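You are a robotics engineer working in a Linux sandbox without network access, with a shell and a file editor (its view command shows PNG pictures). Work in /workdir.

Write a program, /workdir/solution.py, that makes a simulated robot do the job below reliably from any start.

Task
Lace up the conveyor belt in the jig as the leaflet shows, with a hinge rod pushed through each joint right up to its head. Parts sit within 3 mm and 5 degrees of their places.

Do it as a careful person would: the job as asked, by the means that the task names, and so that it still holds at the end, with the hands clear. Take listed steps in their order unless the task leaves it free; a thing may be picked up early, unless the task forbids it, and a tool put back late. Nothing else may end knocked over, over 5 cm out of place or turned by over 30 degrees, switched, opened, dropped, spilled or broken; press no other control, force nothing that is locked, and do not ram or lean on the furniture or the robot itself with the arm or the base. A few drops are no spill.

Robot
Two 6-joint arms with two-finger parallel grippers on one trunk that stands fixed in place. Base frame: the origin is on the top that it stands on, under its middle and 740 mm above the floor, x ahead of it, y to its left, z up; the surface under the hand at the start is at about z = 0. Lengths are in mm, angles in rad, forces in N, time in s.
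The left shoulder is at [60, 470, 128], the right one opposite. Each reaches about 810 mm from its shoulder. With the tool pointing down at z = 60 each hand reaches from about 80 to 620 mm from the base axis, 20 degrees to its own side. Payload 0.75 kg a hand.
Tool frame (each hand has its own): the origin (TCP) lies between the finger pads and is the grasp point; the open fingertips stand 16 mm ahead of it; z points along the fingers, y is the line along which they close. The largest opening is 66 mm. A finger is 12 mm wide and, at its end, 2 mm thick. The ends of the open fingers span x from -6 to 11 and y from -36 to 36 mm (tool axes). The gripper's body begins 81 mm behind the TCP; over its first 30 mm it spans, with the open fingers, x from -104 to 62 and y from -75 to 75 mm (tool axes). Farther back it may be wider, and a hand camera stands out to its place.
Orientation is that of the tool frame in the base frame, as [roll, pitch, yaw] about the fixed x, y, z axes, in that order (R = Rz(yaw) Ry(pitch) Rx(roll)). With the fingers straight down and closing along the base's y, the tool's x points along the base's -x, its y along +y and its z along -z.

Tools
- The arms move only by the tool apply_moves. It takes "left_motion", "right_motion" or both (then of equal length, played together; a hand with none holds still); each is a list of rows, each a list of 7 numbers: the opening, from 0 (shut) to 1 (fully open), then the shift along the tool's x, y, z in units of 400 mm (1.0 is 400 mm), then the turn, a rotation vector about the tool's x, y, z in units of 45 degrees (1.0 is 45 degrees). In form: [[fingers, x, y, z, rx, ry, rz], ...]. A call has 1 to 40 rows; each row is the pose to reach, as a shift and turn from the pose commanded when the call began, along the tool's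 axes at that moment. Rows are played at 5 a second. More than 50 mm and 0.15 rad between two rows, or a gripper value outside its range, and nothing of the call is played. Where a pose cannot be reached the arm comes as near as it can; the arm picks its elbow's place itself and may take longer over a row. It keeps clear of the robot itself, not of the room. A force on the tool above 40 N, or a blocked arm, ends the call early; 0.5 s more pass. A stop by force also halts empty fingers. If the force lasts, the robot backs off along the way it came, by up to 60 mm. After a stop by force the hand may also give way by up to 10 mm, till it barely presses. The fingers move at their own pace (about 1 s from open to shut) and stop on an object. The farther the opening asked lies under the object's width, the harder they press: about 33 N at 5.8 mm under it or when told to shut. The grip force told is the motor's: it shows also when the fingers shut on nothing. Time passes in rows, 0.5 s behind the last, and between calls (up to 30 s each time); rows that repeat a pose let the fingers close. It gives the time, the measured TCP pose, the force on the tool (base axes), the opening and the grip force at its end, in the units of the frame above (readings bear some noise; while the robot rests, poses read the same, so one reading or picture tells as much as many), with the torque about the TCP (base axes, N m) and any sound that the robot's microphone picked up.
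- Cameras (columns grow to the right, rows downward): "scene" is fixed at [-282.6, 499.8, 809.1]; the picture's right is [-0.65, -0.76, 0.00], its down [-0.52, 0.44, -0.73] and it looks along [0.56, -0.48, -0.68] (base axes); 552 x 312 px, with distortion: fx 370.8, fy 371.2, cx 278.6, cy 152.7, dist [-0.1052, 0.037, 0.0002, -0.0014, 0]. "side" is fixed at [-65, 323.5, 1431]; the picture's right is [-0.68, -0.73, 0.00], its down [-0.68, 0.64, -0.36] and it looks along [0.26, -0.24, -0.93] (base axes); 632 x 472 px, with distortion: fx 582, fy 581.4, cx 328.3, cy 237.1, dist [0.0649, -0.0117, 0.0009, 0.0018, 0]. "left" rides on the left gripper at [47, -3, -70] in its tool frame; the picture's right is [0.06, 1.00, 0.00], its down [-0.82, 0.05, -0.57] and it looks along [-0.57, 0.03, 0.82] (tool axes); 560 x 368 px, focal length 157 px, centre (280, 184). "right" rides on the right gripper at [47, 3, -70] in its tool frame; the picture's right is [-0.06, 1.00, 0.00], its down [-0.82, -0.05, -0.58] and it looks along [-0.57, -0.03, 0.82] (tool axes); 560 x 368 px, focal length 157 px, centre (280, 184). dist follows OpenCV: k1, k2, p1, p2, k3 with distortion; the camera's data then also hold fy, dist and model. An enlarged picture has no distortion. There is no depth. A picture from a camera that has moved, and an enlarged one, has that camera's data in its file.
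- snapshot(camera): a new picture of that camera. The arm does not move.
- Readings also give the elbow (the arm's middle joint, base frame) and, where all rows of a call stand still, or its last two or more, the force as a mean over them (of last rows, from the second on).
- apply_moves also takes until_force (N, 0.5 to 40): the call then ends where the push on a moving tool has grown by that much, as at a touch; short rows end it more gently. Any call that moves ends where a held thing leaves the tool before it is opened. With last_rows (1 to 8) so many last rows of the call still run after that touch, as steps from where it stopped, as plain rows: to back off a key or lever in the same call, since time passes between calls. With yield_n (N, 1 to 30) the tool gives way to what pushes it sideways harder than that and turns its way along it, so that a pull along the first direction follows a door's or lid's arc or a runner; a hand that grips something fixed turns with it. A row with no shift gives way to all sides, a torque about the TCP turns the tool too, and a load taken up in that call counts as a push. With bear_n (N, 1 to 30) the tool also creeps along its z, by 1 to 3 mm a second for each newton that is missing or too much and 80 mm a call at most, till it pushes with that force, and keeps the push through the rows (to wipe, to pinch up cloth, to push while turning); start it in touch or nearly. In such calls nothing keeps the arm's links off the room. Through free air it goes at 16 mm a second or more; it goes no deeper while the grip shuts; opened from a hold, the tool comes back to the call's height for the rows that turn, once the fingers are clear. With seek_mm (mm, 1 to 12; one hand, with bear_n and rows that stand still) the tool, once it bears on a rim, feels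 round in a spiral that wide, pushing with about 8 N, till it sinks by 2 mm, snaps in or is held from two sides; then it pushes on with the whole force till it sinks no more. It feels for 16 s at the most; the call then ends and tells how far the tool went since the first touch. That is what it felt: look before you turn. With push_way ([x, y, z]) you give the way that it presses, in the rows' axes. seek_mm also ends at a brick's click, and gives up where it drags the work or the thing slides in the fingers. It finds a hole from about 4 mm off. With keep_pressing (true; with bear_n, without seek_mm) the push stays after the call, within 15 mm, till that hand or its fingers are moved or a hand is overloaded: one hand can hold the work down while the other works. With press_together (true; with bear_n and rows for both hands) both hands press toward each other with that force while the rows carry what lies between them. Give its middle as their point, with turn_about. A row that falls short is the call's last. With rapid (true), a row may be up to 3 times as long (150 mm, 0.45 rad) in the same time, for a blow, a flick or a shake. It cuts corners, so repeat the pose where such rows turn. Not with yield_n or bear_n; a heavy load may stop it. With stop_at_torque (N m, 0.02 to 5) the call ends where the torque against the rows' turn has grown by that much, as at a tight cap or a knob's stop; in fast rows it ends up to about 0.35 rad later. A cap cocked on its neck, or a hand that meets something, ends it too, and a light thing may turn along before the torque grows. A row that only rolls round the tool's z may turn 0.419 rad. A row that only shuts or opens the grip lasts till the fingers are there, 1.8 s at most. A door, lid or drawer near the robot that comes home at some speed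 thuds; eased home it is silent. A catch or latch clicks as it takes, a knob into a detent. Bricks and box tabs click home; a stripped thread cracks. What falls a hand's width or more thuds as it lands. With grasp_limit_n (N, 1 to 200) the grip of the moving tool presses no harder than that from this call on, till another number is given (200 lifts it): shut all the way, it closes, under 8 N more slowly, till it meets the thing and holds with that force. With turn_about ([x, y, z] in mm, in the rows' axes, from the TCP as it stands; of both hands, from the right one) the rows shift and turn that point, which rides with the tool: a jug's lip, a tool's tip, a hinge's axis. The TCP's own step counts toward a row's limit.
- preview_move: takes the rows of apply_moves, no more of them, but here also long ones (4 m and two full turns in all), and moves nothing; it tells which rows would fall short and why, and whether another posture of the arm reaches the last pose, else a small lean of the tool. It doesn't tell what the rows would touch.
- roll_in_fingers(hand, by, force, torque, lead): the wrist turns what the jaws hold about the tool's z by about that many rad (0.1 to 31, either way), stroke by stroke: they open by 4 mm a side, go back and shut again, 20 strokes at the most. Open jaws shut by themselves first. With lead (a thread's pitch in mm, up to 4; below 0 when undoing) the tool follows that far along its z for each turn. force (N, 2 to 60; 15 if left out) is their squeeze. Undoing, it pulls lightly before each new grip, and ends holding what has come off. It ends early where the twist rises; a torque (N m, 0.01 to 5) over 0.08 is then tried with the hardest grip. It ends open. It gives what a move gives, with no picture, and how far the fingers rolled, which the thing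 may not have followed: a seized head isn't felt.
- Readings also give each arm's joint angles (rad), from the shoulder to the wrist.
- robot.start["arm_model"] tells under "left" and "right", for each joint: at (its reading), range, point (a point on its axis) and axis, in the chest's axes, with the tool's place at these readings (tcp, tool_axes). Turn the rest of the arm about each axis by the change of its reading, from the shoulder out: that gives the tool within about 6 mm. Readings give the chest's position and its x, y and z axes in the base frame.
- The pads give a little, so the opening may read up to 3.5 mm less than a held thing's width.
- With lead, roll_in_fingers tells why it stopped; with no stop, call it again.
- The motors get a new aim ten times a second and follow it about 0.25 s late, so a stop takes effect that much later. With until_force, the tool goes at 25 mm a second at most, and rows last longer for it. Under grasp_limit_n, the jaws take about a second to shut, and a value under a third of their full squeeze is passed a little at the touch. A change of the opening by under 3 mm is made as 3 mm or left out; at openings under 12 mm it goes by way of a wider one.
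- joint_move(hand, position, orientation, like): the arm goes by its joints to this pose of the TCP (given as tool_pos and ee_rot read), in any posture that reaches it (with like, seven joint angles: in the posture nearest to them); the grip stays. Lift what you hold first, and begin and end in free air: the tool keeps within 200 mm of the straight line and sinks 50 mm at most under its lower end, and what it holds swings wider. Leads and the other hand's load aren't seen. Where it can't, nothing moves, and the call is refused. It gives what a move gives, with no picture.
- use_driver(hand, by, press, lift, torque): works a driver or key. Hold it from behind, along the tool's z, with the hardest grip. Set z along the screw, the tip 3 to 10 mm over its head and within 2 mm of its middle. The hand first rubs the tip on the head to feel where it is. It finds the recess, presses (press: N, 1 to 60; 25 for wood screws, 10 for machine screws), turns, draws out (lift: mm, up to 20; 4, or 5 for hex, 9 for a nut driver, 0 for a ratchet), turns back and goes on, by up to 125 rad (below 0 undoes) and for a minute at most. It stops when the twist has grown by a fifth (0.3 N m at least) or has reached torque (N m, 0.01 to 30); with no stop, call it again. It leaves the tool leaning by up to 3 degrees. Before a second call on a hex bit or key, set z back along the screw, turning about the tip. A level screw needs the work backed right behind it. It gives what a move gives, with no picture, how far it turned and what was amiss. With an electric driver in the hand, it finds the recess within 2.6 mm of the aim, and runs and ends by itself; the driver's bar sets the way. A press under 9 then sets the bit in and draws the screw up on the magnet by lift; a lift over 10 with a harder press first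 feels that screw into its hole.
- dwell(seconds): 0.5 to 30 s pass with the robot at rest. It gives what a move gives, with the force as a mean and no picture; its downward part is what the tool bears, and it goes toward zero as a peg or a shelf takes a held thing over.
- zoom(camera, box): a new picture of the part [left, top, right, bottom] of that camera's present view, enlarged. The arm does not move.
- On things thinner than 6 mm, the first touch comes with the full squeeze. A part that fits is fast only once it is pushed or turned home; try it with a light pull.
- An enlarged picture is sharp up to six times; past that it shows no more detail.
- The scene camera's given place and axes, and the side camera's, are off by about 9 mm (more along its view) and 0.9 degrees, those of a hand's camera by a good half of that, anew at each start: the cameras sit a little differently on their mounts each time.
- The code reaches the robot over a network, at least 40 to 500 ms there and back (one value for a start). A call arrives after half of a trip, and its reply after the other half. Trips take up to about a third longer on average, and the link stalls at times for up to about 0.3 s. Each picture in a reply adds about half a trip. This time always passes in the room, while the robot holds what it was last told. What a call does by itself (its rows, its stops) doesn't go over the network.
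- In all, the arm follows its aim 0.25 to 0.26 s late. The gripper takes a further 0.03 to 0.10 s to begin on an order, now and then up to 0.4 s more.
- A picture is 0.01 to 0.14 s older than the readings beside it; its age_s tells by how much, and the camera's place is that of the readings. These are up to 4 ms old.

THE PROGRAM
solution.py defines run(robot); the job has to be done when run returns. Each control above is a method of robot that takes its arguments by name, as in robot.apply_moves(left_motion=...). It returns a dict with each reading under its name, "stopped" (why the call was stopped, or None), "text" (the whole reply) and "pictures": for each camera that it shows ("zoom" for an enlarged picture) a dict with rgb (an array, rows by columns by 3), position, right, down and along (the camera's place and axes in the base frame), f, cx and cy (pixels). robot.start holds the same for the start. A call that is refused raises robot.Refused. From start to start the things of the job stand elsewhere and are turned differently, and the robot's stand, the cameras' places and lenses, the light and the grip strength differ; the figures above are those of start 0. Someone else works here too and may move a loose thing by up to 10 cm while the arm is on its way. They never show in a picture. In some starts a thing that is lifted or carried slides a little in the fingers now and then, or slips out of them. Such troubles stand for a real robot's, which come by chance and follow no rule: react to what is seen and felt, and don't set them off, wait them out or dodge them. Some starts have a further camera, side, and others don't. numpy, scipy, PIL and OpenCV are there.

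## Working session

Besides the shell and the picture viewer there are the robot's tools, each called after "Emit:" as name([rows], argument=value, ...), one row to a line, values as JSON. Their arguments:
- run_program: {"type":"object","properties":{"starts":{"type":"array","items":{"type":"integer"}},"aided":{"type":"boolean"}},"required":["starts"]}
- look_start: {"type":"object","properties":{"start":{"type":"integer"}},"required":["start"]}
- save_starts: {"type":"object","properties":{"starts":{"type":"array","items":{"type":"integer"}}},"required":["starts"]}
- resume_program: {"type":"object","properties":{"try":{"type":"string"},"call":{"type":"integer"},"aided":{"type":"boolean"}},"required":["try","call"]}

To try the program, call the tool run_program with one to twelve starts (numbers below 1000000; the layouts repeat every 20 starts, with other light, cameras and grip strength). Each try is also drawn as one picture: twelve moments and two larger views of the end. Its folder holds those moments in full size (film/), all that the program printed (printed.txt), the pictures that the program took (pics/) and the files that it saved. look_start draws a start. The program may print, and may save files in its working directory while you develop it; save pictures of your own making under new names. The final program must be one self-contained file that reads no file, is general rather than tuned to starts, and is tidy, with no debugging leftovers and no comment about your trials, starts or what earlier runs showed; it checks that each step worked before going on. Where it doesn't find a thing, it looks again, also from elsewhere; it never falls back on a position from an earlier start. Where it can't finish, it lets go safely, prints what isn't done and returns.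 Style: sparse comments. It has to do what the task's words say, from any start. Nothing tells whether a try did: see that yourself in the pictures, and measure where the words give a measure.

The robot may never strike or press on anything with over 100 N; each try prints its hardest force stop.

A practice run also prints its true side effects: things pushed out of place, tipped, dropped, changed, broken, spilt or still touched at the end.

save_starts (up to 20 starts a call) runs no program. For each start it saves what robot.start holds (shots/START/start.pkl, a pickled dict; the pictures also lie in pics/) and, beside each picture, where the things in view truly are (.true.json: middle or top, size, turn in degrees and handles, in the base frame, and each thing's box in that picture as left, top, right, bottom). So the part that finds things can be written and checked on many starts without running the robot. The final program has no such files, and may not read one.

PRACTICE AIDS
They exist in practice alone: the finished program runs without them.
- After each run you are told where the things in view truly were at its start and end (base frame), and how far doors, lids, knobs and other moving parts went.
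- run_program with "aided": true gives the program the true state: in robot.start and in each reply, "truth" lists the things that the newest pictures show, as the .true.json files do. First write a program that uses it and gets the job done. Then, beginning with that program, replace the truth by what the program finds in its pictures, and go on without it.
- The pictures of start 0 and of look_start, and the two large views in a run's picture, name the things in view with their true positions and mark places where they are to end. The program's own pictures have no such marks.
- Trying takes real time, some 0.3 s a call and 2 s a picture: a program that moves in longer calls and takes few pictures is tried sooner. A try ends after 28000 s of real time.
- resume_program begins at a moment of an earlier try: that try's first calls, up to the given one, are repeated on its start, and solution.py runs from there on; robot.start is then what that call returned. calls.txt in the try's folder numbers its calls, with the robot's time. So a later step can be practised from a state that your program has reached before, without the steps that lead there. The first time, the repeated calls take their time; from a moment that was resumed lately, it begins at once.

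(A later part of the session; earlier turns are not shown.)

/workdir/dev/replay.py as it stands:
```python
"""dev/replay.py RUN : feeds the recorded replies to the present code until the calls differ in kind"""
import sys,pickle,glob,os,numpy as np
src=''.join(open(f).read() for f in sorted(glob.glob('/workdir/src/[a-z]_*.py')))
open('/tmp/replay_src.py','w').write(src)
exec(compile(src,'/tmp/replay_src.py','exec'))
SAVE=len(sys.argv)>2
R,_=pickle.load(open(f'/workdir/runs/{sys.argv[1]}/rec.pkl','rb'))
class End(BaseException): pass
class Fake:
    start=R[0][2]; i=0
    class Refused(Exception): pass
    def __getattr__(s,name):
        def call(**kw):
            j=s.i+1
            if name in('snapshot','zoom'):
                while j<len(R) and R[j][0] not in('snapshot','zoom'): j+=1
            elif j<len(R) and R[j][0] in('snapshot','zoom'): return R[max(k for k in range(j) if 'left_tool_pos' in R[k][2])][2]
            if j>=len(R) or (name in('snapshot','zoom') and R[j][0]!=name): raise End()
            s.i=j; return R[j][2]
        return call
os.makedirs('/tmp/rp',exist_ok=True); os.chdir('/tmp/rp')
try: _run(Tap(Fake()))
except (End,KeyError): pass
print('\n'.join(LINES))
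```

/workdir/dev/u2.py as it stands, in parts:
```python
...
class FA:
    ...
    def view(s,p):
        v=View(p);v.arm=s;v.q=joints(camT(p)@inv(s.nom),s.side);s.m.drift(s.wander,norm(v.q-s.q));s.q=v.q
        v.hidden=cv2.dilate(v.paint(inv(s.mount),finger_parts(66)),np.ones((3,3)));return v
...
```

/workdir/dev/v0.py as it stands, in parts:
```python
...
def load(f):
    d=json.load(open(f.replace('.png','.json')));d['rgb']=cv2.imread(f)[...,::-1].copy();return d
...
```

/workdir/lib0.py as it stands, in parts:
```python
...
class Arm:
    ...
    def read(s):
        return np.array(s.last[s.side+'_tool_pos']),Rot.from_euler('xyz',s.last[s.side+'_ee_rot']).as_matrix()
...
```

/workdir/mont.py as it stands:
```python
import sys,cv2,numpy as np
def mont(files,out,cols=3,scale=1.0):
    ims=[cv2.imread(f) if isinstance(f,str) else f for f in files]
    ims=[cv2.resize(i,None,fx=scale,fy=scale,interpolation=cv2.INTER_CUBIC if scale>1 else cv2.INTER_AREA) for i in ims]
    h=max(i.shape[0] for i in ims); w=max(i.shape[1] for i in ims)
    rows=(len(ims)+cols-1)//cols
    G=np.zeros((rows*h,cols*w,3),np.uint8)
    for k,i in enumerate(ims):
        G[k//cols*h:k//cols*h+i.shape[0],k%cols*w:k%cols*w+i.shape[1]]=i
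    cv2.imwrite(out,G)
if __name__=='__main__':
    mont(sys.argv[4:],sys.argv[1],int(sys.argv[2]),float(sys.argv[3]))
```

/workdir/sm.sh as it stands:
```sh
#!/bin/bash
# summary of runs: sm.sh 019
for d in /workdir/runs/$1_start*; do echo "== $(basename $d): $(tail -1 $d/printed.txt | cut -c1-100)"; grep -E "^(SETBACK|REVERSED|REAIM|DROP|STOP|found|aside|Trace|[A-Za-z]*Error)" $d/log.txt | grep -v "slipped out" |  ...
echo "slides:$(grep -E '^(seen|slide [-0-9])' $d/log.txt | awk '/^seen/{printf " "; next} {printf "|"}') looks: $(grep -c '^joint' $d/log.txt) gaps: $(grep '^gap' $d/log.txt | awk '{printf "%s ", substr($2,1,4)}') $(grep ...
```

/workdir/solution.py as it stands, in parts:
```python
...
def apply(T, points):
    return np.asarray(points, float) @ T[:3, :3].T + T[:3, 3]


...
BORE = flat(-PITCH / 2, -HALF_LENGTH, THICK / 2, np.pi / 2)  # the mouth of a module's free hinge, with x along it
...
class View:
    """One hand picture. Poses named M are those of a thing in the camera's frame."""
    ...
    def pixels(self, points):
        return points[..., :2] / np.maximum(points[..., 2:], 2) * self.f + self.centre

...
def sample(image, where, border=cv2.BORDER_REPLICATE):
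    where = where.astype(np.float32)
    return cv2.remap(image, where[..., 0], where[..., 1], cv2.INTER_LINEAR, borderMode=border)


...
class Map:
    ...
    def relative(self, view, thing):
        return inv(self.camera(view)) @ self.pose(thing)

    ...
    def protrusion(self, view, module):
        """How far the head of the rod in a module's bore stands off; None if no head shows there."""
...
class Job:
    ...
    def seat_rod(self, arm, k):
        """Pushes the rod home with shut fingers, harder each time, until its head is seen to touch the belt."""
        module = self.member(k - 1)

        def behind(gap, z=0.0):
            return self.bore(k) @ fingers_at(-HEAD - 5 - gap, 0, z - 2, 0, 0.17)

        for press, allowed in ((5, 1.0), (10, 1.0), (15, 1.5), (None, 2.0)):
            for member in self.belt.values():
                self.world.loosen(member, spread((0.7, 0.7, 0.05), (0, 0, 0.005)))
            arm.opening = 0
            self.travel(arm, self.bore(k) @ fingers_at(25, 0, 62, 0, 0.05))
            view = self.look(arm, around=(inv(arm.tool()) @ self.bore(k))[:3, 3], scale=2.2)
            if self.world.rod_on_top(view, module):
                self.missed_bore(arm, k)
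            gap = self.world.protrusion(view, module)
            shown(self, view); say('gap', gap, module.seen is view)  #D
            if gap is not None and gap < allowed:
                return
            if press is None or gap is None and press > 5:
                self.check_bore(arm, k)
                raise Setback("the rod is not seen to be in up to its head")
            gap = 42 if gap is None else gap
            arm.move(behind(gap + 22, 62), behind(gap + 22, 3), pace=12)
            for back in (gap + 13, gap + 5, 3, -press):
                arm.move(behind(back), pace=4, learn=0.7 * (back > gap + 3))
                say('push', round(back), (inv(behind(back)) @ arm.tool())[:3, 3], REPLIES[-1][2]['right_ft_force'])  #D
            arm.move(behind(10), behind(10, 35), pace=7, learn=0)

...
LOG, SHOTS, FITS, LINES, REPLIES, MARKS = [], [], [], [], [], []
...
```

```bash
cd /workdir && ./sm.sh 024 6; for s in 61 64 68; do echo "=== $s"; grep -m1 -B22 "^SETBACK.*missed" runs/024_start$s/log.txt | grep -v ^route | cut -c1-170; done
```

```text
== 024_start60: The belt is laced.
      1 SETBACK advance (10,) the rod did not go in
slides: | | | | | looks: 14 gaps: 34.5 0.22 38.4 0.26 37.2 0.29 33.9 0.30 36.9 0.20 0.27 0.61 0.14 -1.0 0.25  stretch [-1.9 
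== 024_start61: Not done: rod 2
      1 SETBACK advance (4,) the rod did not go in
      1 SETBACK advance (5,) the part is no longer where it was
      1 STOP 278 stopped in row 9 (left hand): the held thing left the tool; the commanded pose is now the m
      1 found flat[ 248.  195.    2.    1.   -0. -175.]
      1 found rod[343. -84.  48.   0.   0. 179.]
      1 SETBACK finish () the rod has missed the bore
slides: | | | | | looks: 18 gaps: 36.0 0.38 36.0 0.04 36.0 0.09 36.0 0.14 35.0 1.42 1.40 0.40 2.68 2.03 2.06 2.08  stretch [ 0.9 
== 024_start62: The belt is laced.
slides: | | | | | looks: 13 gaps: 33.6 0.27 31.2 0.18 32.4 -0.2 32.5 0.28 32.0 0.41 0.23 0.28 0.21 0.29 0.56  stretch [ 2.2 
== 024_start63: The belt is laced.
      1 SETBACK advance (4,) the rod did not go in
slides: | | | | | looks: 14 gaps: 33.5 0.43 35.2 0.03 32.7 0.08 32.2 0.09 34.6 0.14 0.41 0.67 0.41 0.55 0.66  stretch [ 0.9 
== 024_start64: Not done: module 2, rod 2, module 3, module 4, module 5, rod 3, rod 4, rod 5
      1 REAIM
      1 SETBACK advance (4,) the rod has missed the bore
      1 REAIM
      1 SETBACK advance (4,) the bore cannot be made out
      1 REAIM
     10 SETBACK advance (4,) the bore cannot be made out
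slides: | | looks: 21 gaps: 33.8 0.03 3.27 17.2 2.64 2.42  
== 024_start65: The belt is laced.
slides: | | | | | looks: 13 gaps: 35.3 0.29 33.8 0.22 35.2 -0.9 36.1 0.67 38.2 0.20 1.40 0.23 None 0.38 0.52 3.81 0.28 0.43  stretch [ 2.2 
== 024_start66: The belt is laced.
      1 SETBACK advance (6,) the part is no longer where it was
slides: | | | | | looks: 15 gaps: 33.4 0.13 33.9 0.09 35.1 0.36 34.7 0.02 34.4 0.34 0.22 0.58 0.45 0.22 0.59  stretch [ 0.6 
== 024_start67: The belt is laced.
      1 STOP 306 None time_s: 530.7
      1 SETBACK advance (10,) the right arm was stopped
      1 SETBACK advance (10,) the joint is not closed
slides: | | | | | looks: 16 gaps: 36.2 0.21 34.5 0.15 34.4 0.13 35.7 0.25 35.4 0.28 0.22 0.61 0.46 0.34 0.27  stretch [ 1.8 
== 024_start68: Not done: rod 5
      1 SETBACK advance (1,) the part is no longer where it was
      1 found rod[ 433. -147.   59.   -0.    0.  180.]
      1 SETBACK finish () the rod has missed the bore
      1 found rod[ 363. -127.   54.   -0.   -1. -180.]
      2 SETBACK finish () the part is no longer where it was
      6 SETBACK finish () no rod was found
slides: | | | | | looks: 13 gaps: 35.8 0.46 35.1 0.08 34.5 0.41 33.2 -0.0 35.1 0.36 0.40 0.30 0.16 1.38 -0.0 None 4.35 None  stretch [ 0.5 
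== 024_start69: The belt is laced.
      1 REVERSED [ 216. -223.   25.   -0.   -0.  -64.]
      1 SETBACK advance (4,) the rod lies the other way round
slides: | | | | | looks: 17 gaps: 32.9 0.35 35.0 0.21 31.6 0.35 33.6 0.31 31.8 0.21 0.25 0.32 0.78 0.37 0.57  stretch [ 1.  
=== 61
push 7 [ 0.8  0.7 -0.5] [-4.2, -5.3, 0.5]
push 3 [-0.6  0.4  0.3] [-4.5, -6.8, 0.2]
push -15 [16.7 -1.7 -1.9] [-18.3, -27.6, 9.8]
  [122] call 477 r flat2:0.70/8/s0.7 flat2*:0.48/7/s0.7 flight1:0.90/9/s0.8 flat3:0.93/10/s0.2 end0:0.92/11/s0.2 flight4:1.00/8/s0.3
stripe 0.000 1122
head 0.99 n 13 [-2.1 -0.4  0. ]
gap 2.088462612083813 False
  [123] call 479 r flight1:0.82/15/s1.7
mouth 0.65 -8.25 -3.75
  [124] call 482 r flight1:0.93/12/s1.4 flat5:0.83/41/s1.0
  [125] call 484 r flight1:1.00/11/s0.5 flat5:0.84/16/s0.7
  [126] call 486 r flight1:0.65/9/s1.0 flight1*:1.00/11/s0.7 flat5:0.96/30/s0.6
  [127] call 488 r flat5:1.00/11/s0.8 flight1:0.27/3/s1.4 flight1*:0.27/3/s1.4
  [128] call 490 r flat5:0.94/22/s0.6 rod*:0.77/45/s0.1
found rod[343. -84.  48.   0.   0. 179.]
SETBACK finish () the rod has missed the bore
=== 64
head 0.63 n 9 [-2.6  0.7 -0. ]
gap 2.6461569308360047 False
push 16 [2.4 0.1 0.2] [-7.1, -8.5, -0.5]
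push 8 [ 1.2 -1.2 -0.2] [-7.1, -7.2, -0.6]
push 3 [ 0.3  0.3 -0.8] [-6.8, -7.7, -0.5]
push -15 [11.7 -4.7 -2. ] [-12.4, -18.7, 2.9]
  [45] call 171 r flat2:0.90/49/s0.4 flight1:0.93/10/s0.7 end0:1.00/13/s0.2 flat:0.86/109/s0.7
stripe 0.000 1122
head 0.85 n 12 [-2.4  0.6 -0. ]
gap 2.4218995089251303 True
  [46] call 173 r flat:0.93/49/s0.3 flat2:1.00/15/s0.6 flight1:0.88/19/s3.1
mouth 0.63 9.75 -4.5
  [47] call 176 r flat2:0.97/64/s0.4 flight1:1.00/15/s0.8 end0:1.00/9/s0.6 flat:0.78/96/s2.7 flat:0.92/46/s0.5 flight:0.99/57/s0.9
  [48] call 178 r flight1:1.00/12/s0.0 flat2:0.95/48/s0.8 end0:0.94/10/s0.5 flat:0.96/109/s0.8 rod:0.99/66/s0.9 flat:0.97/44/s0.9 flight:0.96/42/s0.6
  [49] call 180 r flat:0.98/126/s0.7 flat2:0.91/30/s0.8 flight1:0.58/6/s0.3 flight1*:0.58/6/s0.3 rod:0.99/26/s1.0 rod:0.98/22/s0.7 rod:0.97/16/s0.5
  [50] call 182 r flight1:1.00/11/s0.2 flat2:0.93/46/s0.9 flat:0.97/108/s1.2 rod:0.95/64/s2.1 rod:0.94/68/s1.4 rod:0.94/59/s0.5 flat:0.96/41/s2.2 rod*:0.42/19/s0.9
SETBACK advance (4,) the rod has missed the bore
=== 68
push 9 [0.7 0.6 0.3] [-3.3, -5.2, 0.6]
push 3 [-0.3  0.4  0.5] [-2.3, -6.0, -0.1]
push -10 [ 9.9 -1.1  0.4] [-6.5, -18.5, 7.9]
  [103] call 387 r flat5:0.98/51/s0.3 flight4:0.82/9/s1.2 flat3:1.00/8/s0.2
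stripe 0.000 1122
head 0.48 n 6 [-0.5 -1.   0. ]
gap None False
  [104] call 389 r flat5:1.00/14/s0.5 flight4:0.58/12/s2.5 flight4*:0.66/14/s2.7
mouth 0.77 -8.75 -4.0
  [105] call 392 r flight4:0.87/12/s2.0 flat5:0.97/56/s3.4
  [106] call 394 r flight4:1.00/10/s0.3 flat5:0.93/46/s0.7 flat2:1.00/10/s1.4
  [107] call 396 r flat5:0.92/63/s0.6 flight4:1.00/11/s0.2
  [108] call 398 r flat5:0.97/30/s0.5 flight4:0.52/5/s0.7 flight4*:0.61/6/s0.6
  [109] call 400 r flight4:0.73/7/s0.6 flight4*:0.77/7/s0.6 rod*:0.85/49/s0.5
found rod[ 433. -147.   59.   -0.    0.  180.]
SETBACK finish () the rod has missed the bore
```

```bash
cd /workdir && for s in 61 64 68; do echo "=== $s"; grep -B3 -A0 -E "^stripe 0\.(0[1-9]|[1-9])" runs/024_start$s/log.txt | cut -c1-150; done; cat runs/024_*/log.txt | grep ^stripe | cut -d' ' -f2 | sort | uniq -c;  grep -h ^shove runs/024_*/log.txt
```

```text
=== 61
=== 64
=== 68
    148 0.000
shove [2.4 1.1 2.5] [-4.4, 9.6, 0.1]
shove [ 1.9  2.4 -2.6] [-7.4, 10.9, 4.6]
shove [1.4 0.9 1.8] [-5.5, 9.0, -0.1]
shove [0.9 0.6 1. ] [-6.3, 8.3, 0.7]
shove [-2.3  1.4  1.7] [-4.7, 8.6, -0.1]
shove [-1.6  0.4  0.3] [-5.2, 7.0, 3.2]
shove [-1.6  1.4  0.4] [-4.5, 6.5, 2.7]
shove [2.3 1.5 0.1] [-6.9, 7.5, 0.3]
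shove [1.1 1.4 2.5] [-5.3, 6.2, 0.7]
shove [2.3 0.6 2.3] [-4.1, 8.0, -0.4]
shove [1.  0.6 2.6] [-4.1, 8.9, 0.0]
shove [-0.7  1.9  4.1] [-4.9, 7.7, -0.4]
shove [3.2 1.  0. ] [-3.1, 6.0, 2.8]
shove [ 3.5  3.2 -5.5] [-8.0, 10.4, 3.2]
shove [-0.4  2.3  2.3] [-4.9, 10.5, 0.9]
shove [0.  0.6 0.8] [-5.3, 9.3, 1.0]
```

```bash
cd /workdir && python mont.py /tmp/m.png 3 1 runs/024_start61/v117.jpg runs/024_start61/v119.jpg runs/024_start61/v122.jpg runs/024_start64/v042.jpg runs/024_start64/v043.jpg runs/024_start64/v045.jpg runs/024_start68/v101.jpg runs/024_start68/v102.jpg runs/024_start68/v103.jpg; sed -n '/^stretch/,/SETBACK/p' runs/024_start61/log.txt | grep -v -E "^(route|stripe)" | cut -c1-150; echo; awk '/^rod/{n++} n==2' runs/024_start64/log.txt | grep -v -E "^(route|stripe)" | head -64 | cut -c1-150;  sed -n '/^stretch/,/SETBACK/p' runs/024_start68/log.txt | grep -v -E "^(route|stripe)" | cut -c1-150 | tail -32
```

```text
stretch [ 0.9  0.7 -0.2  0.  -0.  -0. ]
shove [0.9 0.6 1. ] [-6.3, 8.3, 0.7]
  [118] call 451 r flight1:0.72/7/s0.6 flight1*:0.63/6/s0.7 end0:0.95/12/s0.2 flat2:0.84/9/s0.7
head 0.96 n 12 [-0.4  0.1  0. ]
gap 0.40087785508475093 True
  [119] call 453 r flat2:0.58/8/s0.7 flat2*:0.54/8/s0.7 flight1:0.76/8/s0.7 flat3:1.00/10/s0.2 end0:0.93/12/s0.2
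head 0.95 n 12 [-2.7 -0.3  0. ]
gap 2.684854908287136 False
push 16 [ 0.9 -0.5  0.1] [-4.3, -6.2, -0.5]
push 8 [-0.4  0.   0.1] [-4.4, -6.4, -0.5]
push 3 [ 0.1  0.5 -0.7] [-4.7, -7.3, 0.1]
push -5 [ 7.4 -2.2 -0.6] [-7.3, -13.4, 2.3]
  [120] call 461 r flat2:0.78/9/s0.6 flight1:0.90/9/s0.8 flat3:0.92/9/s0.1 end0:1.00/12/s0.4 flight4:1.00/8/s0.1
head 0.97 n 12 [-2.  -0.4  0. ]
gap 2.0390334900883254 False
push 15 [ 1.2 -0.8  0.1] [-4.3, -5.9, 0.4]
push 7 [0.1 0.5 0.8] [-3.1, -4.2, 1.3]
push 3 [ 0.8 -0.2 -0.7] [-5.3, -6.6, 0.9]
push -10 [12.  -5.1 -1. ] [-9.7, -18.2, 5.3]
  [121] call 469 r flat2:0.32/4/s0.6 flat2*:0.30/4/s0.4 flight1:0.89/8/s0.6 flat3:0.89/8/s0.4 end0:1.00/10/s0.2 flight4:1.00/10/s0.6
head 0.95 n 12 [-2.1 -0.5  0. ]
gap 2.0698289216723893 False
push 15 [-0.5 -0.1  1.7] [-4.3, -6.8, 0.2]
push 7 [ 0.8  0.7 -0.5] [-4.2, -5.3, 0.5]
push 3 [-0.6  0.4  0.3] [-4.5, -6.8, 0.2]
push -15 [16.7 -1.7 -1.9] [-18.3, -27.6, 9.8]
  [122] call 477 r flat2:0.70/8/s0.7 flat2*:0.48/7/s0.7 flight1:0.90/9/s0.8 flat3:0.93/10/s0.2 end0:0.92/11/s0.2 flight4:1.00/8/s0.3
head 0.99 n 13 [-2.1 -0.4  0. ]
gap 2.088462612083813 False
  [123] call 479 r flight1:0.82/15/s1.7
mouth 0.65 -8.25 -3.75
  [124] call 482 r flight1:0.93/12/s1.4 flat5:0.83/41/s1.0
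  [125] call 484 r flight1:1.00/11/s0.5 flat5:0.84/16/s0.7
  [126] call 486 r flight1:0.65/9/s1.0 flight1*:1.00/11/s0.7 flat5:0.96/30/s0.6
  [127] call 488 r flat5:1.00/11/s0.8 flight1:0.27/3/s1.4 flight1*:0.27/3/s1.4
  [128] call 490 r flat5:0.94/22/s0.6 rod*:0.77/45/s0.1
found rod[343. -84.  48.   0.   0. 179.]
SETBACK finish () the rod has missed the bore

rod [ 459. -357.   25.   -0.    0.   82.] 0.0 cost 3
  [35] call 118 r rod:1.00/87/s0.5 rod:0.94/34/s0.3 rod:0.78/37/s2.1 rod:0.82/45/s0.6 flat:0.97/30/s0.6
way 1.00/86 0.86/75
  [36] call 120 r rod:1.00/92/s0.4 rod:0.82/28/s0.5 rod:0.69/30/s1.7 rod*:0.62/28/s1.9 rod:0.39/19/s1.2 rod*:0.37/18/s0.6 flat:0.84/29/s0.8
way 1.00/92 0.88/78
  [37] call 123 r rod:0.99/90/s0.5 rod:0.42/14/s1.1 rod*:0.33/11/s4.1 rod:0.74/29/s0.6 rod*:0.74/29/s0.5 flat:0.78/32/s0.7 flight1:1.00/8/s1.0
way 0.99/89 0.87/72
pick err [0.2 0.9 0.3] [ 458.3 -357.4   25.    -0.     0.1   82.3]
width 4.8
  [38] call 127 r flat2:0.85/43/s1.0 flat:0.91/96/s1.3 flight1:0.86/16/s0.9 end0:1.00/11/s1.1
joint 2 [ 0.5 -1.   0.1]
hold 0.93 n 63 [ 0.9  0.1  0.6 -0.   2.1 -0.3] w 4.8
  [39] call 129 r rod:0.94/28/s1.1
tip [-7.4 -0.5 21.5]
hold 0.95 n 63 [-0.8  0.1  0.6 -0.   0.  -0. ] w 4.8
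  [40] call 131 r
mouth 0.91 0.25 0.5
bore [-32.8  -0.4   5.9]
hold 1.00 n 68 [-0.1 -0.   0.1  0.   0.   0. ] w 4.8
  [41] call 135 r
mouth 1.06 0.25 0.5
aimed [-9.4  1.9 -1.3]
first [ 7.7  0.  -0.1] [-7.1, -5.2, -0.1]
in 24 0 0 23.2 [-6.5, -5.1, -1.0]
in 43 0 0 42.9 [-6.4, -6.1, -0.7]
in 62 0 0 60.8 [-5.9, -5.8, 0.2]
in 81 0 0 81.0 [-6.4, -6.3, -0.2]
in 100 0 0 100.7 [-6.0, -6.7, 1.5]
in 117 0 0 115.8 [-7.1, -8.0, 0.2]
  [42] call 147 r flat2:0.70/35/s0.8 flat2*:0.70/35/s0.9 flight1:1.00/11/s1.4 end0:0.83/11/s2.0 flat:0.80/101/s3.7
head 0.55 n 8 [-3.3 -0.6 -0. ]
gap 3.273437777399109 True
push 16 [ 3.6 -4.3  0.3] [-5.9, -9.3, 0.8]
push 8 [ 4.6 -4.1 -0.4] [-3.5, -7.7, 1.3]
push 3 [ 1.5 -3.8 -0.7] [-4.4, -8.4, 1.1]
push -5 [ 2.8 -4.4 -0.5] [-4.7, -9.7, 0.4]
  [43] call 155 r flat2:0.83/52/s2.0 flight1:0.65/12/s0.4 flight1*:0.65/12/s0.4 end0:0.94/14/s1.1 flat:0.82/90/s1.7
head 0.94 n 16 [-17.2   0.9  -0. ]
gap 17.218521772403456 True
push 30 [1.  1.4 0.8] [-7.2, -7.3, -0.8]
push 22 [-0.2 -0.3  1.2] [-6.5, -7.3, -1.2]
push 3 [ 0.3 -0.5  0.2] [-6.4, -7.0, -0.4]
push -10 [11.6 -5.1  0.1] [-10.2, -16.9, 1.7]
  [44] call 163 r flat2:0.86/51/s0.9 flight1:0.31/4/s1.6 flight1*:0.85/10/s0.7 end0:0.78/9/s1.5 flat:0.88/103/s0.9
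head 0.63 n 9 [-2.6  0.7 -0. ]
gap 2.6461569308360047 False
push 16 [2.4 0.1 0.2] [-7.1, -8.5, -0.5]
push 8 [ 1.2 -1.2 -0.2] [-7.1, -7.2, -0.6]
push 3 [ 0.3  0.3 -0.8] [-6.8, -7.7, -0.5]
push -15 [11.7 -4.7 -2. ] [-12.4, -18.7, 2.9]
  [45] call 171 r flat2:0.90/49/s0.4 flight1:0.93/10/s0.7 end0:1.00/13/s0.2 flat:0.86/109/s0.7
head 0.85 n 12 [-2.4  0.6 -0. ]
gap 2.4218995089251303 True
  [46] call 173 r flat:0.93/49/s0.3 flat2:1.00/15/s0.6 flight1:0.88/19/s3.1
mouth 0.63 9.75 -4.5
  [47] call 176 r flat2:0.97/64/s0.4 flight1:1.00/15/s0.8 end0:1.00/9/s0.6 flat:0.78/96/s2.7 flat:0.92/46/s0.5 flight:0.99/57/s0.9
  [48] call 178 r flight1:1.00/12/s0.0 flat2:0.95/48/s0.8 end0:0.94/10/s0.5 flat:0.96/109/s0.8 rod:0.99/66/s0.9 flat:0.97/44/s0.9 flight:0.96/42/s0.6
  [49] call 180 r flat:0.98/126/s0.7 flat2:0.91/30/s0.8 flight1:0.58/6/s0.3 flight1*:0.58/6/s0.3 rod:0.99/26/s1.0 rod:0.98/22/s0.7 rod:0.97/16/s0.5
  [50] call 182 r flight1:1.00/11/s0.2 flat2:0.93/46/s0.9 flat:0.97/108/s1.2 rod:0.95/64/s2.1 rod:0.94/68/s1.4 rod:0.94/59/s0.5 flat:0.96/41/s2.2 rod*
SETBACK advance (4,) the rod has missed the bore
push 6 [0.5 0.7 0.9] [-3.5, -5.4, -0.9]
push 3 [ 0.1  0.2 -0.3] [-3.2, -4.4, -0.1]
push -5 [ 4.3 -0.8  0.5] [-4.4, -9.8, 1.0]
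  [100] call 369 r flight4:0.29/6/s0.1 flight4*:0.25/6/s0.1 flat3:0.75/10/s0.3 flat5:0.98/57/s0.7
head 1.00 n 13 [ 0.1 -0.3  0. ]
gap -0.0963221992602783 False
  [101] call 371 r flat5:0.97/58/s0.5 flight4:0.74/8/s1.4 flight4*:0.74/8/s1.4 flat3:0.95/9/s0.3
head 0.49 n 7 [-3.8 -0.6 -0. ]
gap None False
push 55 [ 1.5 -0.6  0.8] [-2.6, -5.0, 0.2]
push 47 [-0.3  1.2  0.2] [-2.5, -5.8, -0.1]
push 3 [ 0.3 -0.2  0.2] [-2.4, -5.6, 0.3]
push -5 [4.9 0.3 0.9] [-4.0, -9.6, 0.5]
  [102] call 379 r flat5:0.98/53/s0.8 flight4:0.91/10/s1.1 flat3:1.00/8/s0.2
head 0.53 n 7 [-4.4 -1.2  0. ]
gap 4.352888379171031 False
push 17 [-0.4 -0.2 -0.7] [-2.9, -5.2, 0.7]
push 9 [0.7 0.6 0.3] [-3.3, -5.2, 0.6]
push 3 [-0.3  0.4  0.5] [-2.3, -6.0, -0.1]
push -10 [ 9.9 -1.1  0.4] [-6.5, -18.5, 7.9]
  [103] call 387 r flat5:0.98/51/s0.3 flight4:0.82/9/s1.2 flat3:1.00/8/s0.2
head 0.48 n 6 [-0.5 -1.   0. ]
gap None False
  [104] call 389 r flat5:1.00/14/s0.5 flight4:0.58/12/s2.5 flight4*:0.66/14/s2.7
mouth 0.77 -8.75 -4.0
  [105] call 392 r flight4:0.87/12/s2.0 flat5:0.97/56/s3.4
  [106] call 394 r flight4:1.00/10/s0.3 flat5:0.93/46/s0.7 flat2:1.00/10/s1.4
  [107] call 396 r flat5:0.92/63/s0.6 flight4:1.00/11/s0.2
  [108] call 398 r flat5:0.97/30/s0.5 flight4:0.52/5/s0.7 flight4*:0.61/6/s0.6
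  [109] call 400 r flight4:0.73/7/s0.6 flight4*:0.77/7/s0.6 rod*:0.85/49/s0.5
found rod[ 433. -147.   59.   -0.    0.  180.]
SETBACK finish () the rod has missed the bore
```

View /tmp/m.png

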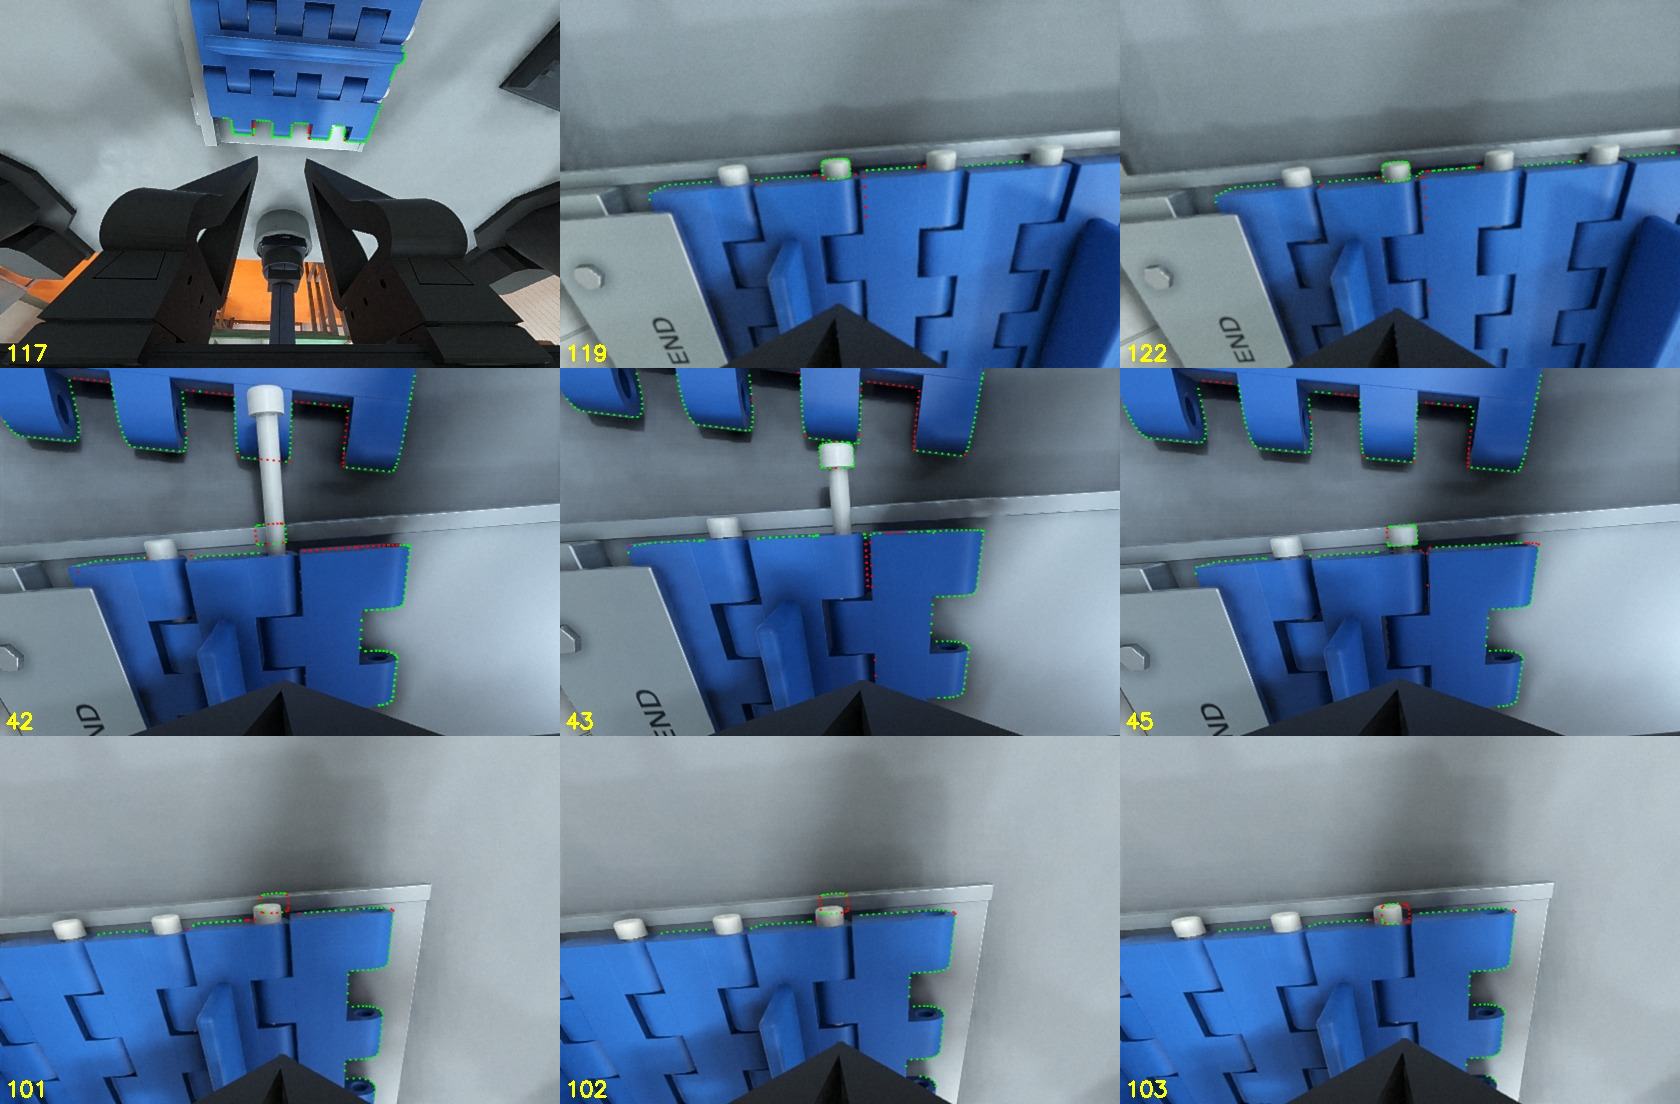

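```bash
cd /workdir && python - <<'E'
import cv2,numpy as np
L=[('024_start61',119,(276,172)),('024_start61',122,(276,172)),('024_start61',118,(276,172)),('024_start64',44,(282,172)),('024_start68',101,(268,178)),('024_start68',103,(268,178))]
ims=[]
for r,n,(u,v) in L:
    im=cv2.imread(f'runs/{r}/v{n:03d}.jpg')[v-40:v+40,u-70:u+70]
    ims.append(cv2.resize(im,None,fx=4,fy=4,interpolation=cv2.INTER_CUBIC))
cv2.imwrite('/tmp/m.png',np.vstack([np.hstack(ims[:3]),np.hstack(ims[3:])]))
E
```

```text
(no output)
```

View /tmp/m.png

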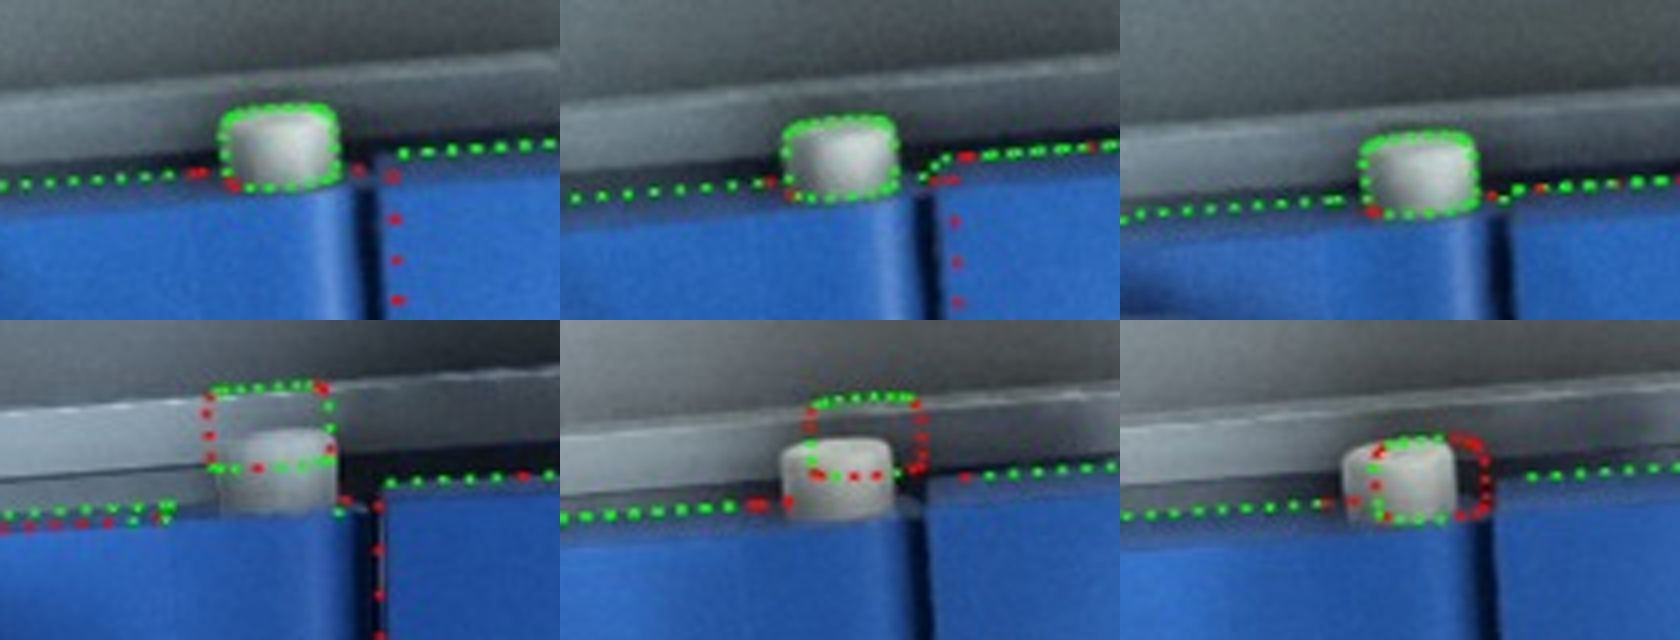

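```bash
cd /workdir && export OPENBLAS_NUM_THREADS=1; mkdir -p /tmp/heads; cat > dev/heads.py <<'E'
# replay a run's own source, saving each head view with the bore's pose in the camera
import sys,pickle,glob,os,numpy as np,re
src=open(f'/workdir/runs/{sys.argv[1]}/solution.py').read()
src=src.replace("            gap = self.world.protrusion(view, module)\n","            gap = self.world.protrusion(view, module)\n            DATA.append((SHOTS[-1][1], view.scale, self.world.relative(view, module) @ BORE, gap, len(SHOTS), k))\n")
rep=open('/workdir/dev/replay.py').read()
DATA=[]
exec(compile(src,'x','exec'))
exec(rep[rep.index('SAVE='):rep.index("print('\\n'")])
pickle.dump(DATA,open(f'/tmp/heads/{sys.argv[1]}.pkl','wb'))
E
ls -d runs/024_* runs/023_* | xargs -n1 basename | xargs -P2 -n1 python dev/heads.py > /dev/null; ls /tmp/heads | wc -l
cat > dev/lib.py <<'E'
import glob
src=''.join(open(f).read() for f in sorted(glob.glob('/workdir/src/[a-z]_*.py')))
exec(compile(src,'src','exec'))
E
cat > /tmp/hv.py <<'E'
exec(open('/workdir/dev/lib.py').read())
rows=[];tiles=[]
for f in sorted(glob.glob('/tmp/heads/*.pkl')):
    D=pickle.load(open(f,'rb'))
    for pic,sc,M,gap,n,k in (D[1],D[-1]):
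        v=View(pic,sc); x,y=np.mgrid[-18:8:.25,-14:14:.25]
        w=v.pixels(apply(M,np.dstack([x,y,0*x])))
        rgb=sample(pic['rgb'],w)[...,::-1]; b=np.clip(128-sample(v.blue,w)*500,0,255).astype(np.uint8)
        tiles.append(np.hstack([rgb,np.dstack([b]*3)]))
while len(tiles)%7: tiles.append(0*tiles[0])
cv2.imwrite('/tmp/m.png',np.vstack([np.hstack(tiles[i:i+7]) for i in range(0,len(tiles),7)]))
E
python /tmp/hv.py
```

```text
Still running in the background as job /tmp/bash_jobs.1000/4c7e7ab2d317 (pid 8388).
```

```bash
cd /workdir && for s in 60 61 63; do echo "=== $s"; grep -m1 -B22 "^SETBACK.*did not go in" runs/024_start$s/log.txt | grep -E "^(in|first|aimed|joint|bore)" | cut -c1-100;  grep -m1 -A32 "^SETBACK.*did not go in" runs/024_start$s/log.txt | grep -E "^(in|first|aimed|joint|bore|hold)" | cut -c1-100; done; echo === 67; grep -m1 -B8 -A50 "^STOP" runs/024_start67/log.txt | cut -c1-160 | head -70
```

```text
=== 60
joint 5 [-2.4 -0.7 -0.1]
bore [-29.2  -1.2   3.2]
aimed [-9.7 -0.2  0.8]
first [ 6.9 -0.8 -0.3] [-3.8, -4.3, 0.8]
in 24 0 0 19.4 [-5.2, -9.3, 1.3]
in 43 0 0 20.5 [-5.9, -23.2, 1.2]
in 43 0 1.5 28.3 [-6.3, -17.2, -0.1]
in 43 1.5 0 30.6 [-5.8, -15.0, -0.2]
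in 43 -1.5 0 32.9 [-5.6, -13.8, 1.6]
in 43 0 -1.5 34.4 [-6.1, -13.0, 0.2]
joint 5 [-1.6 -0.5 -0.2]
hold 0.99 n 71 [-0.1  0.1  0.5  0.  -2.  -0. ] w 4.7
hold 0.96 n 68 [-0.5 -0.1 -0.8  0.  -0.4  0. ] w 4.7
bore [-31.4   0.4   2.5]
hold 0.97 n 70 [-0.3 -0.   0.  -0.  -0.  -0. ] w 4.7
aimed [-10.    1.4  -1.4]
first [ 7.2  0.3 -0.1] [-4.5, -4.4, 0.5]
in 24 0 0 23.9 [-4.2, -5.5, -0.7]
in 43 0 0 42.5 [-4.1, -5.1, -0.3]
in 62 0 0 61.6 [-4.4, -5.1, -0.6]
in 81 0 0 79.6 [-4.2, -6.7, -0.5]
in 100 0 0 98.6 [-3.6, -6.4, -0.8]
in 117 0 0 115.7 [-3.9, -6.9, -0.6]
=== 61
joint 2 [ 0.4 -0.9  0.1]
bore [-31.    0.2   5. ]
aimed [-10.5   0.2   0.9]
first [ 7.  -1.1  0. ] [-6.3, -4.5, 0.7]
in 24 0 0 23.7 [-4.7, -5.7, 0.5]
in 43 0 0 43.1 [-4.6, -4.5, 0.2]
in 62 0 0 54.5 [-7.3, -11.9, 3.3]
in 62 0 1.5 58.7 [-4.7, -7.1, 0.5]
in 81 0 0 61.6 [-14.5, -24.0, 7.7]
in 81 0 1.5 63.3 [-12.8, -22.9, 8.2]
in 81 1.5 0 64.4 [-10.1, -20.2, 6.9]
in 81 -1.5 0 65.5 [-13.0, -20.8, 7.2]
in 81 0 -1.5 68.2 [-7.2, -15.7, 8.8]
joint 2 [ 0.4 -0.7  0.1]
hold 1.00 n 49 [-1.  -0.1  1.  -0.  -0.9  0. ] w 4.6
hold 1.00 n 50 [-0.4  0.1  0.5 -0.   0.1 -0. ] w 4.6
bore [-29.1  -0.9   4. ]
hold 1.00 n 49 [ 0.2 -0.1 -0.3  0.  -0.1  0. ] w 4.6
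aimed [-9.4 -0.6  1.2]
first [ 6.8  1.2 -0.1] [-4.7, -4.6, 0.0]
in 24 0 0 22.8 [-4.6, -5.6, -0.3]
in 43 0 0 40.9 [-4.1, -6.0, 0.9]
in 62 0 0 47.4 [-9.4, -16.8, 5.3]
in 62 0 1.5 56.4 [-4.7, -9.1, 1.0]
in 62 1.5 0 58.7 [-3.8, -6.4, -0.1]
in 81 0 0 66.3 [-10.2, -20.1, 8.2]
in 81 0 1.5 77.1 [-4.9, -8.1, 0.5]
in 100 0 0 80.1 [-14.1, -22.2, 10.8]
in 100 0 1.5 98.0 [-5.0, -6.5, 0.0]
in 117 0 0 110.0 [-7.9, -12.3, 6.0]
in 117 0 1.5 115.1 [-5.5, -6.0, -0.7]
=== 63
joint 2 [ 0.4  0.3 -0.1]
bore [-32.2  -3.3   6.7]
aimed [-9.7  1.6  1.5]
first [ 6.5  0.5 -1.9] [-3.7, -6.2, 0.2]
in 24 0 0 22.8 [-3.4, -6.0, -0.5]
in 43 0 0 42.9 [-3.8, -7.0, 1.2]
in 62 0 0 47.2 [-8.8, -23.3, 6.2]
in 62 0 1.5 49.3 [-7.7, -19.3, 4.8]
in 62 1.5 0 49.4 [-5.7, -18.9, 6.6]
in 62 -1.5 0 50.5 [-8.1, -20.2, 7.0]
in 62 0 -1.5 51.4 [-8.0, -18.4, 7.2]
joint 2 [ 0.1  0.1 -0.3]
hold 0.99 n 74 [-0.7 -0.   0.6 -0.  -1.4  0. ] w 4.4
hold 1.00 n 75 [-0.3  0.   0.6 -0.   0.1 -0. ] w 4.4
bore [-29.6  -1.7   6. ]
hold 1.00 n 75 [-0.1 -0.   0.1 -0.  -0.   0. ] w 4.4
aimed [-9.4 -0.8  1.2]
first [8.  0.3 0.1] [-2.9, -5.7, -0.2]
in 24 0 0 23.4 [-3.7, -6.3, 0.0]
in 43 0 0 42.5 [-2.9, -6.1, 1.2]
in 62 0 0 58.9 [-5.2, -9.1, 2.3]
in 81 0 0 67.5 [-9.0, -22.5, 8.3]
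in 81 0 1.5 80.6 [-4.0, -8.3, -0.4]
in 100 0 0 96.4 [-6.7, -13.5, 5.5]
in 117 0 0 113.7 [-6.3, -12.1, 4.9]
=== 67
head 1.00 n 13 [-0.3  0.1  0. ]
gap 0.2502134215040037 True
rod [ 176. -406.   25.   -0.   -0.   76.] 0.36 cost 16
route [17.8]
  [84] call 302 r rod:0.95/75/s1.5 flat5:1.00/10/s1.0 flight4:0.98/11/s0.5
way 0.95/75 0.88/71
  [85] call 304 r rod:0.82/71/s1.4 flat5:1.00/9/s0.2 flight4:1.00/15/s0.8 flight1:1.00/14/s0.9
way 0.82/71 0.79/68
STOP 306 None time_s: 530.7
left_tool_pos: [293.4, 403.9, 279.4]
left_ee_rot: [3.131, -0.207, 1.604]
left_ft_force: [-0.2, -0.4, 0.5]
left_moment: [-0.02, -0.02, 0.02]
left_grip_width: 31.6
left_grasp_force: 0.1
left_joint angles: [0.433, -0.328, 0.0, 1.752, -0.195, 1.799, -1.143]
left_elbow: [23.1, 487.0, 430.8]
SETBACK advance (10,) the right arm was stopped
rod [ 175. -406.   25.    0.    0.   76.] 0.72 cost 31
route [16.9]
  [86] call 310 r rod:0.80/33/s0.7 flat5:1.00/10/s0.8 flight4:1.00/12/s0.4 flight1:1.00/12/s0.4
way 0.79/33 0.69/27
  [87] call 312 r rod:0.91/74/s1.8 flight4:0.94/16/s2.5
way 0.91/75 0.72/58
  [88] call 315 r rod:0.74/66/s0.6 rod*:0.73/65/s0.5 flat5:0.89/7/s0.9 flight4:0.92/18/s0.8
way 0.75/66 0.68/56
pick err [-0.5 -0.1  0.7] [ 175.4 -405.7   25.2    0.     0.    75.8]
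width 4.7
route [15.2]
  [89] call 319 r flat5:0.93/46/s1.0 flight4:0.76/18/s0.7 end0:0.92/10/s1.0
joint 5 [-3.9 -0.5 -1.2]
SETBACK advance (10,) the joint is not closed
route [66.5]
route [63.9]
  [90] call 323 l flat5:0.92/78/s1.4 flight4:1.00/39/s0.8 flat3:1.00/12/s0.4
joint 5 [-4.1 -0.5 -1. ]
shove [1.  0.6 2.6] [-4.1, 8.9, 0.0]
route [77.6]
  [91] call 328 l flat5:0.94/86/s0.6 flight4:1.00/17/s0.2 flat3:1.00/12/s0.2
joint 5 [ 0.6 -0.5  0. ]
route [63.8]
route [63.2]
  [92] call 331 r flat5:0.98/50/s0.5 flight4:0.86/13/s0.3 flat3:1.00/9/s0.5 end0:1.00/10/s0.2
joint 5 [ 0.8 -0.5 -0. ]
hold 0.99 n 71 [-1.2  0.1 -0.3 -0.  -0.2 -0.3] w 4.7
  [93] call 333 r
tip [-11.3  -2.3  24.2]
hold 0.99 n 72 [ 0.1  0.  -0.2  0.  -0.1 -0. ] w 4.7
  [94] call 335 r
mouth 1.11 0.5 0.25
bore [-30.9  -1.1   2.9]
hold 0.98 n 73 [ 0.1  0.  -0.1 -0.  -0.1 -0. ] w 4.7
  [95] call 339 r
mouth 1.10 0.0 -0.5
aimed [-8.5  0.2  1.4]
first [ 6.7 -0.9 -0.5] [-3.8, -5.8, -0.1]
in 24 0 0 24.4 [-3.8, -5.1, -0.6]
in 43 0 0 42.0 [-4.0, -6.0, 0.2]
in 62 0 0 61.7 [-3.2, -5.9, 0.4]
```

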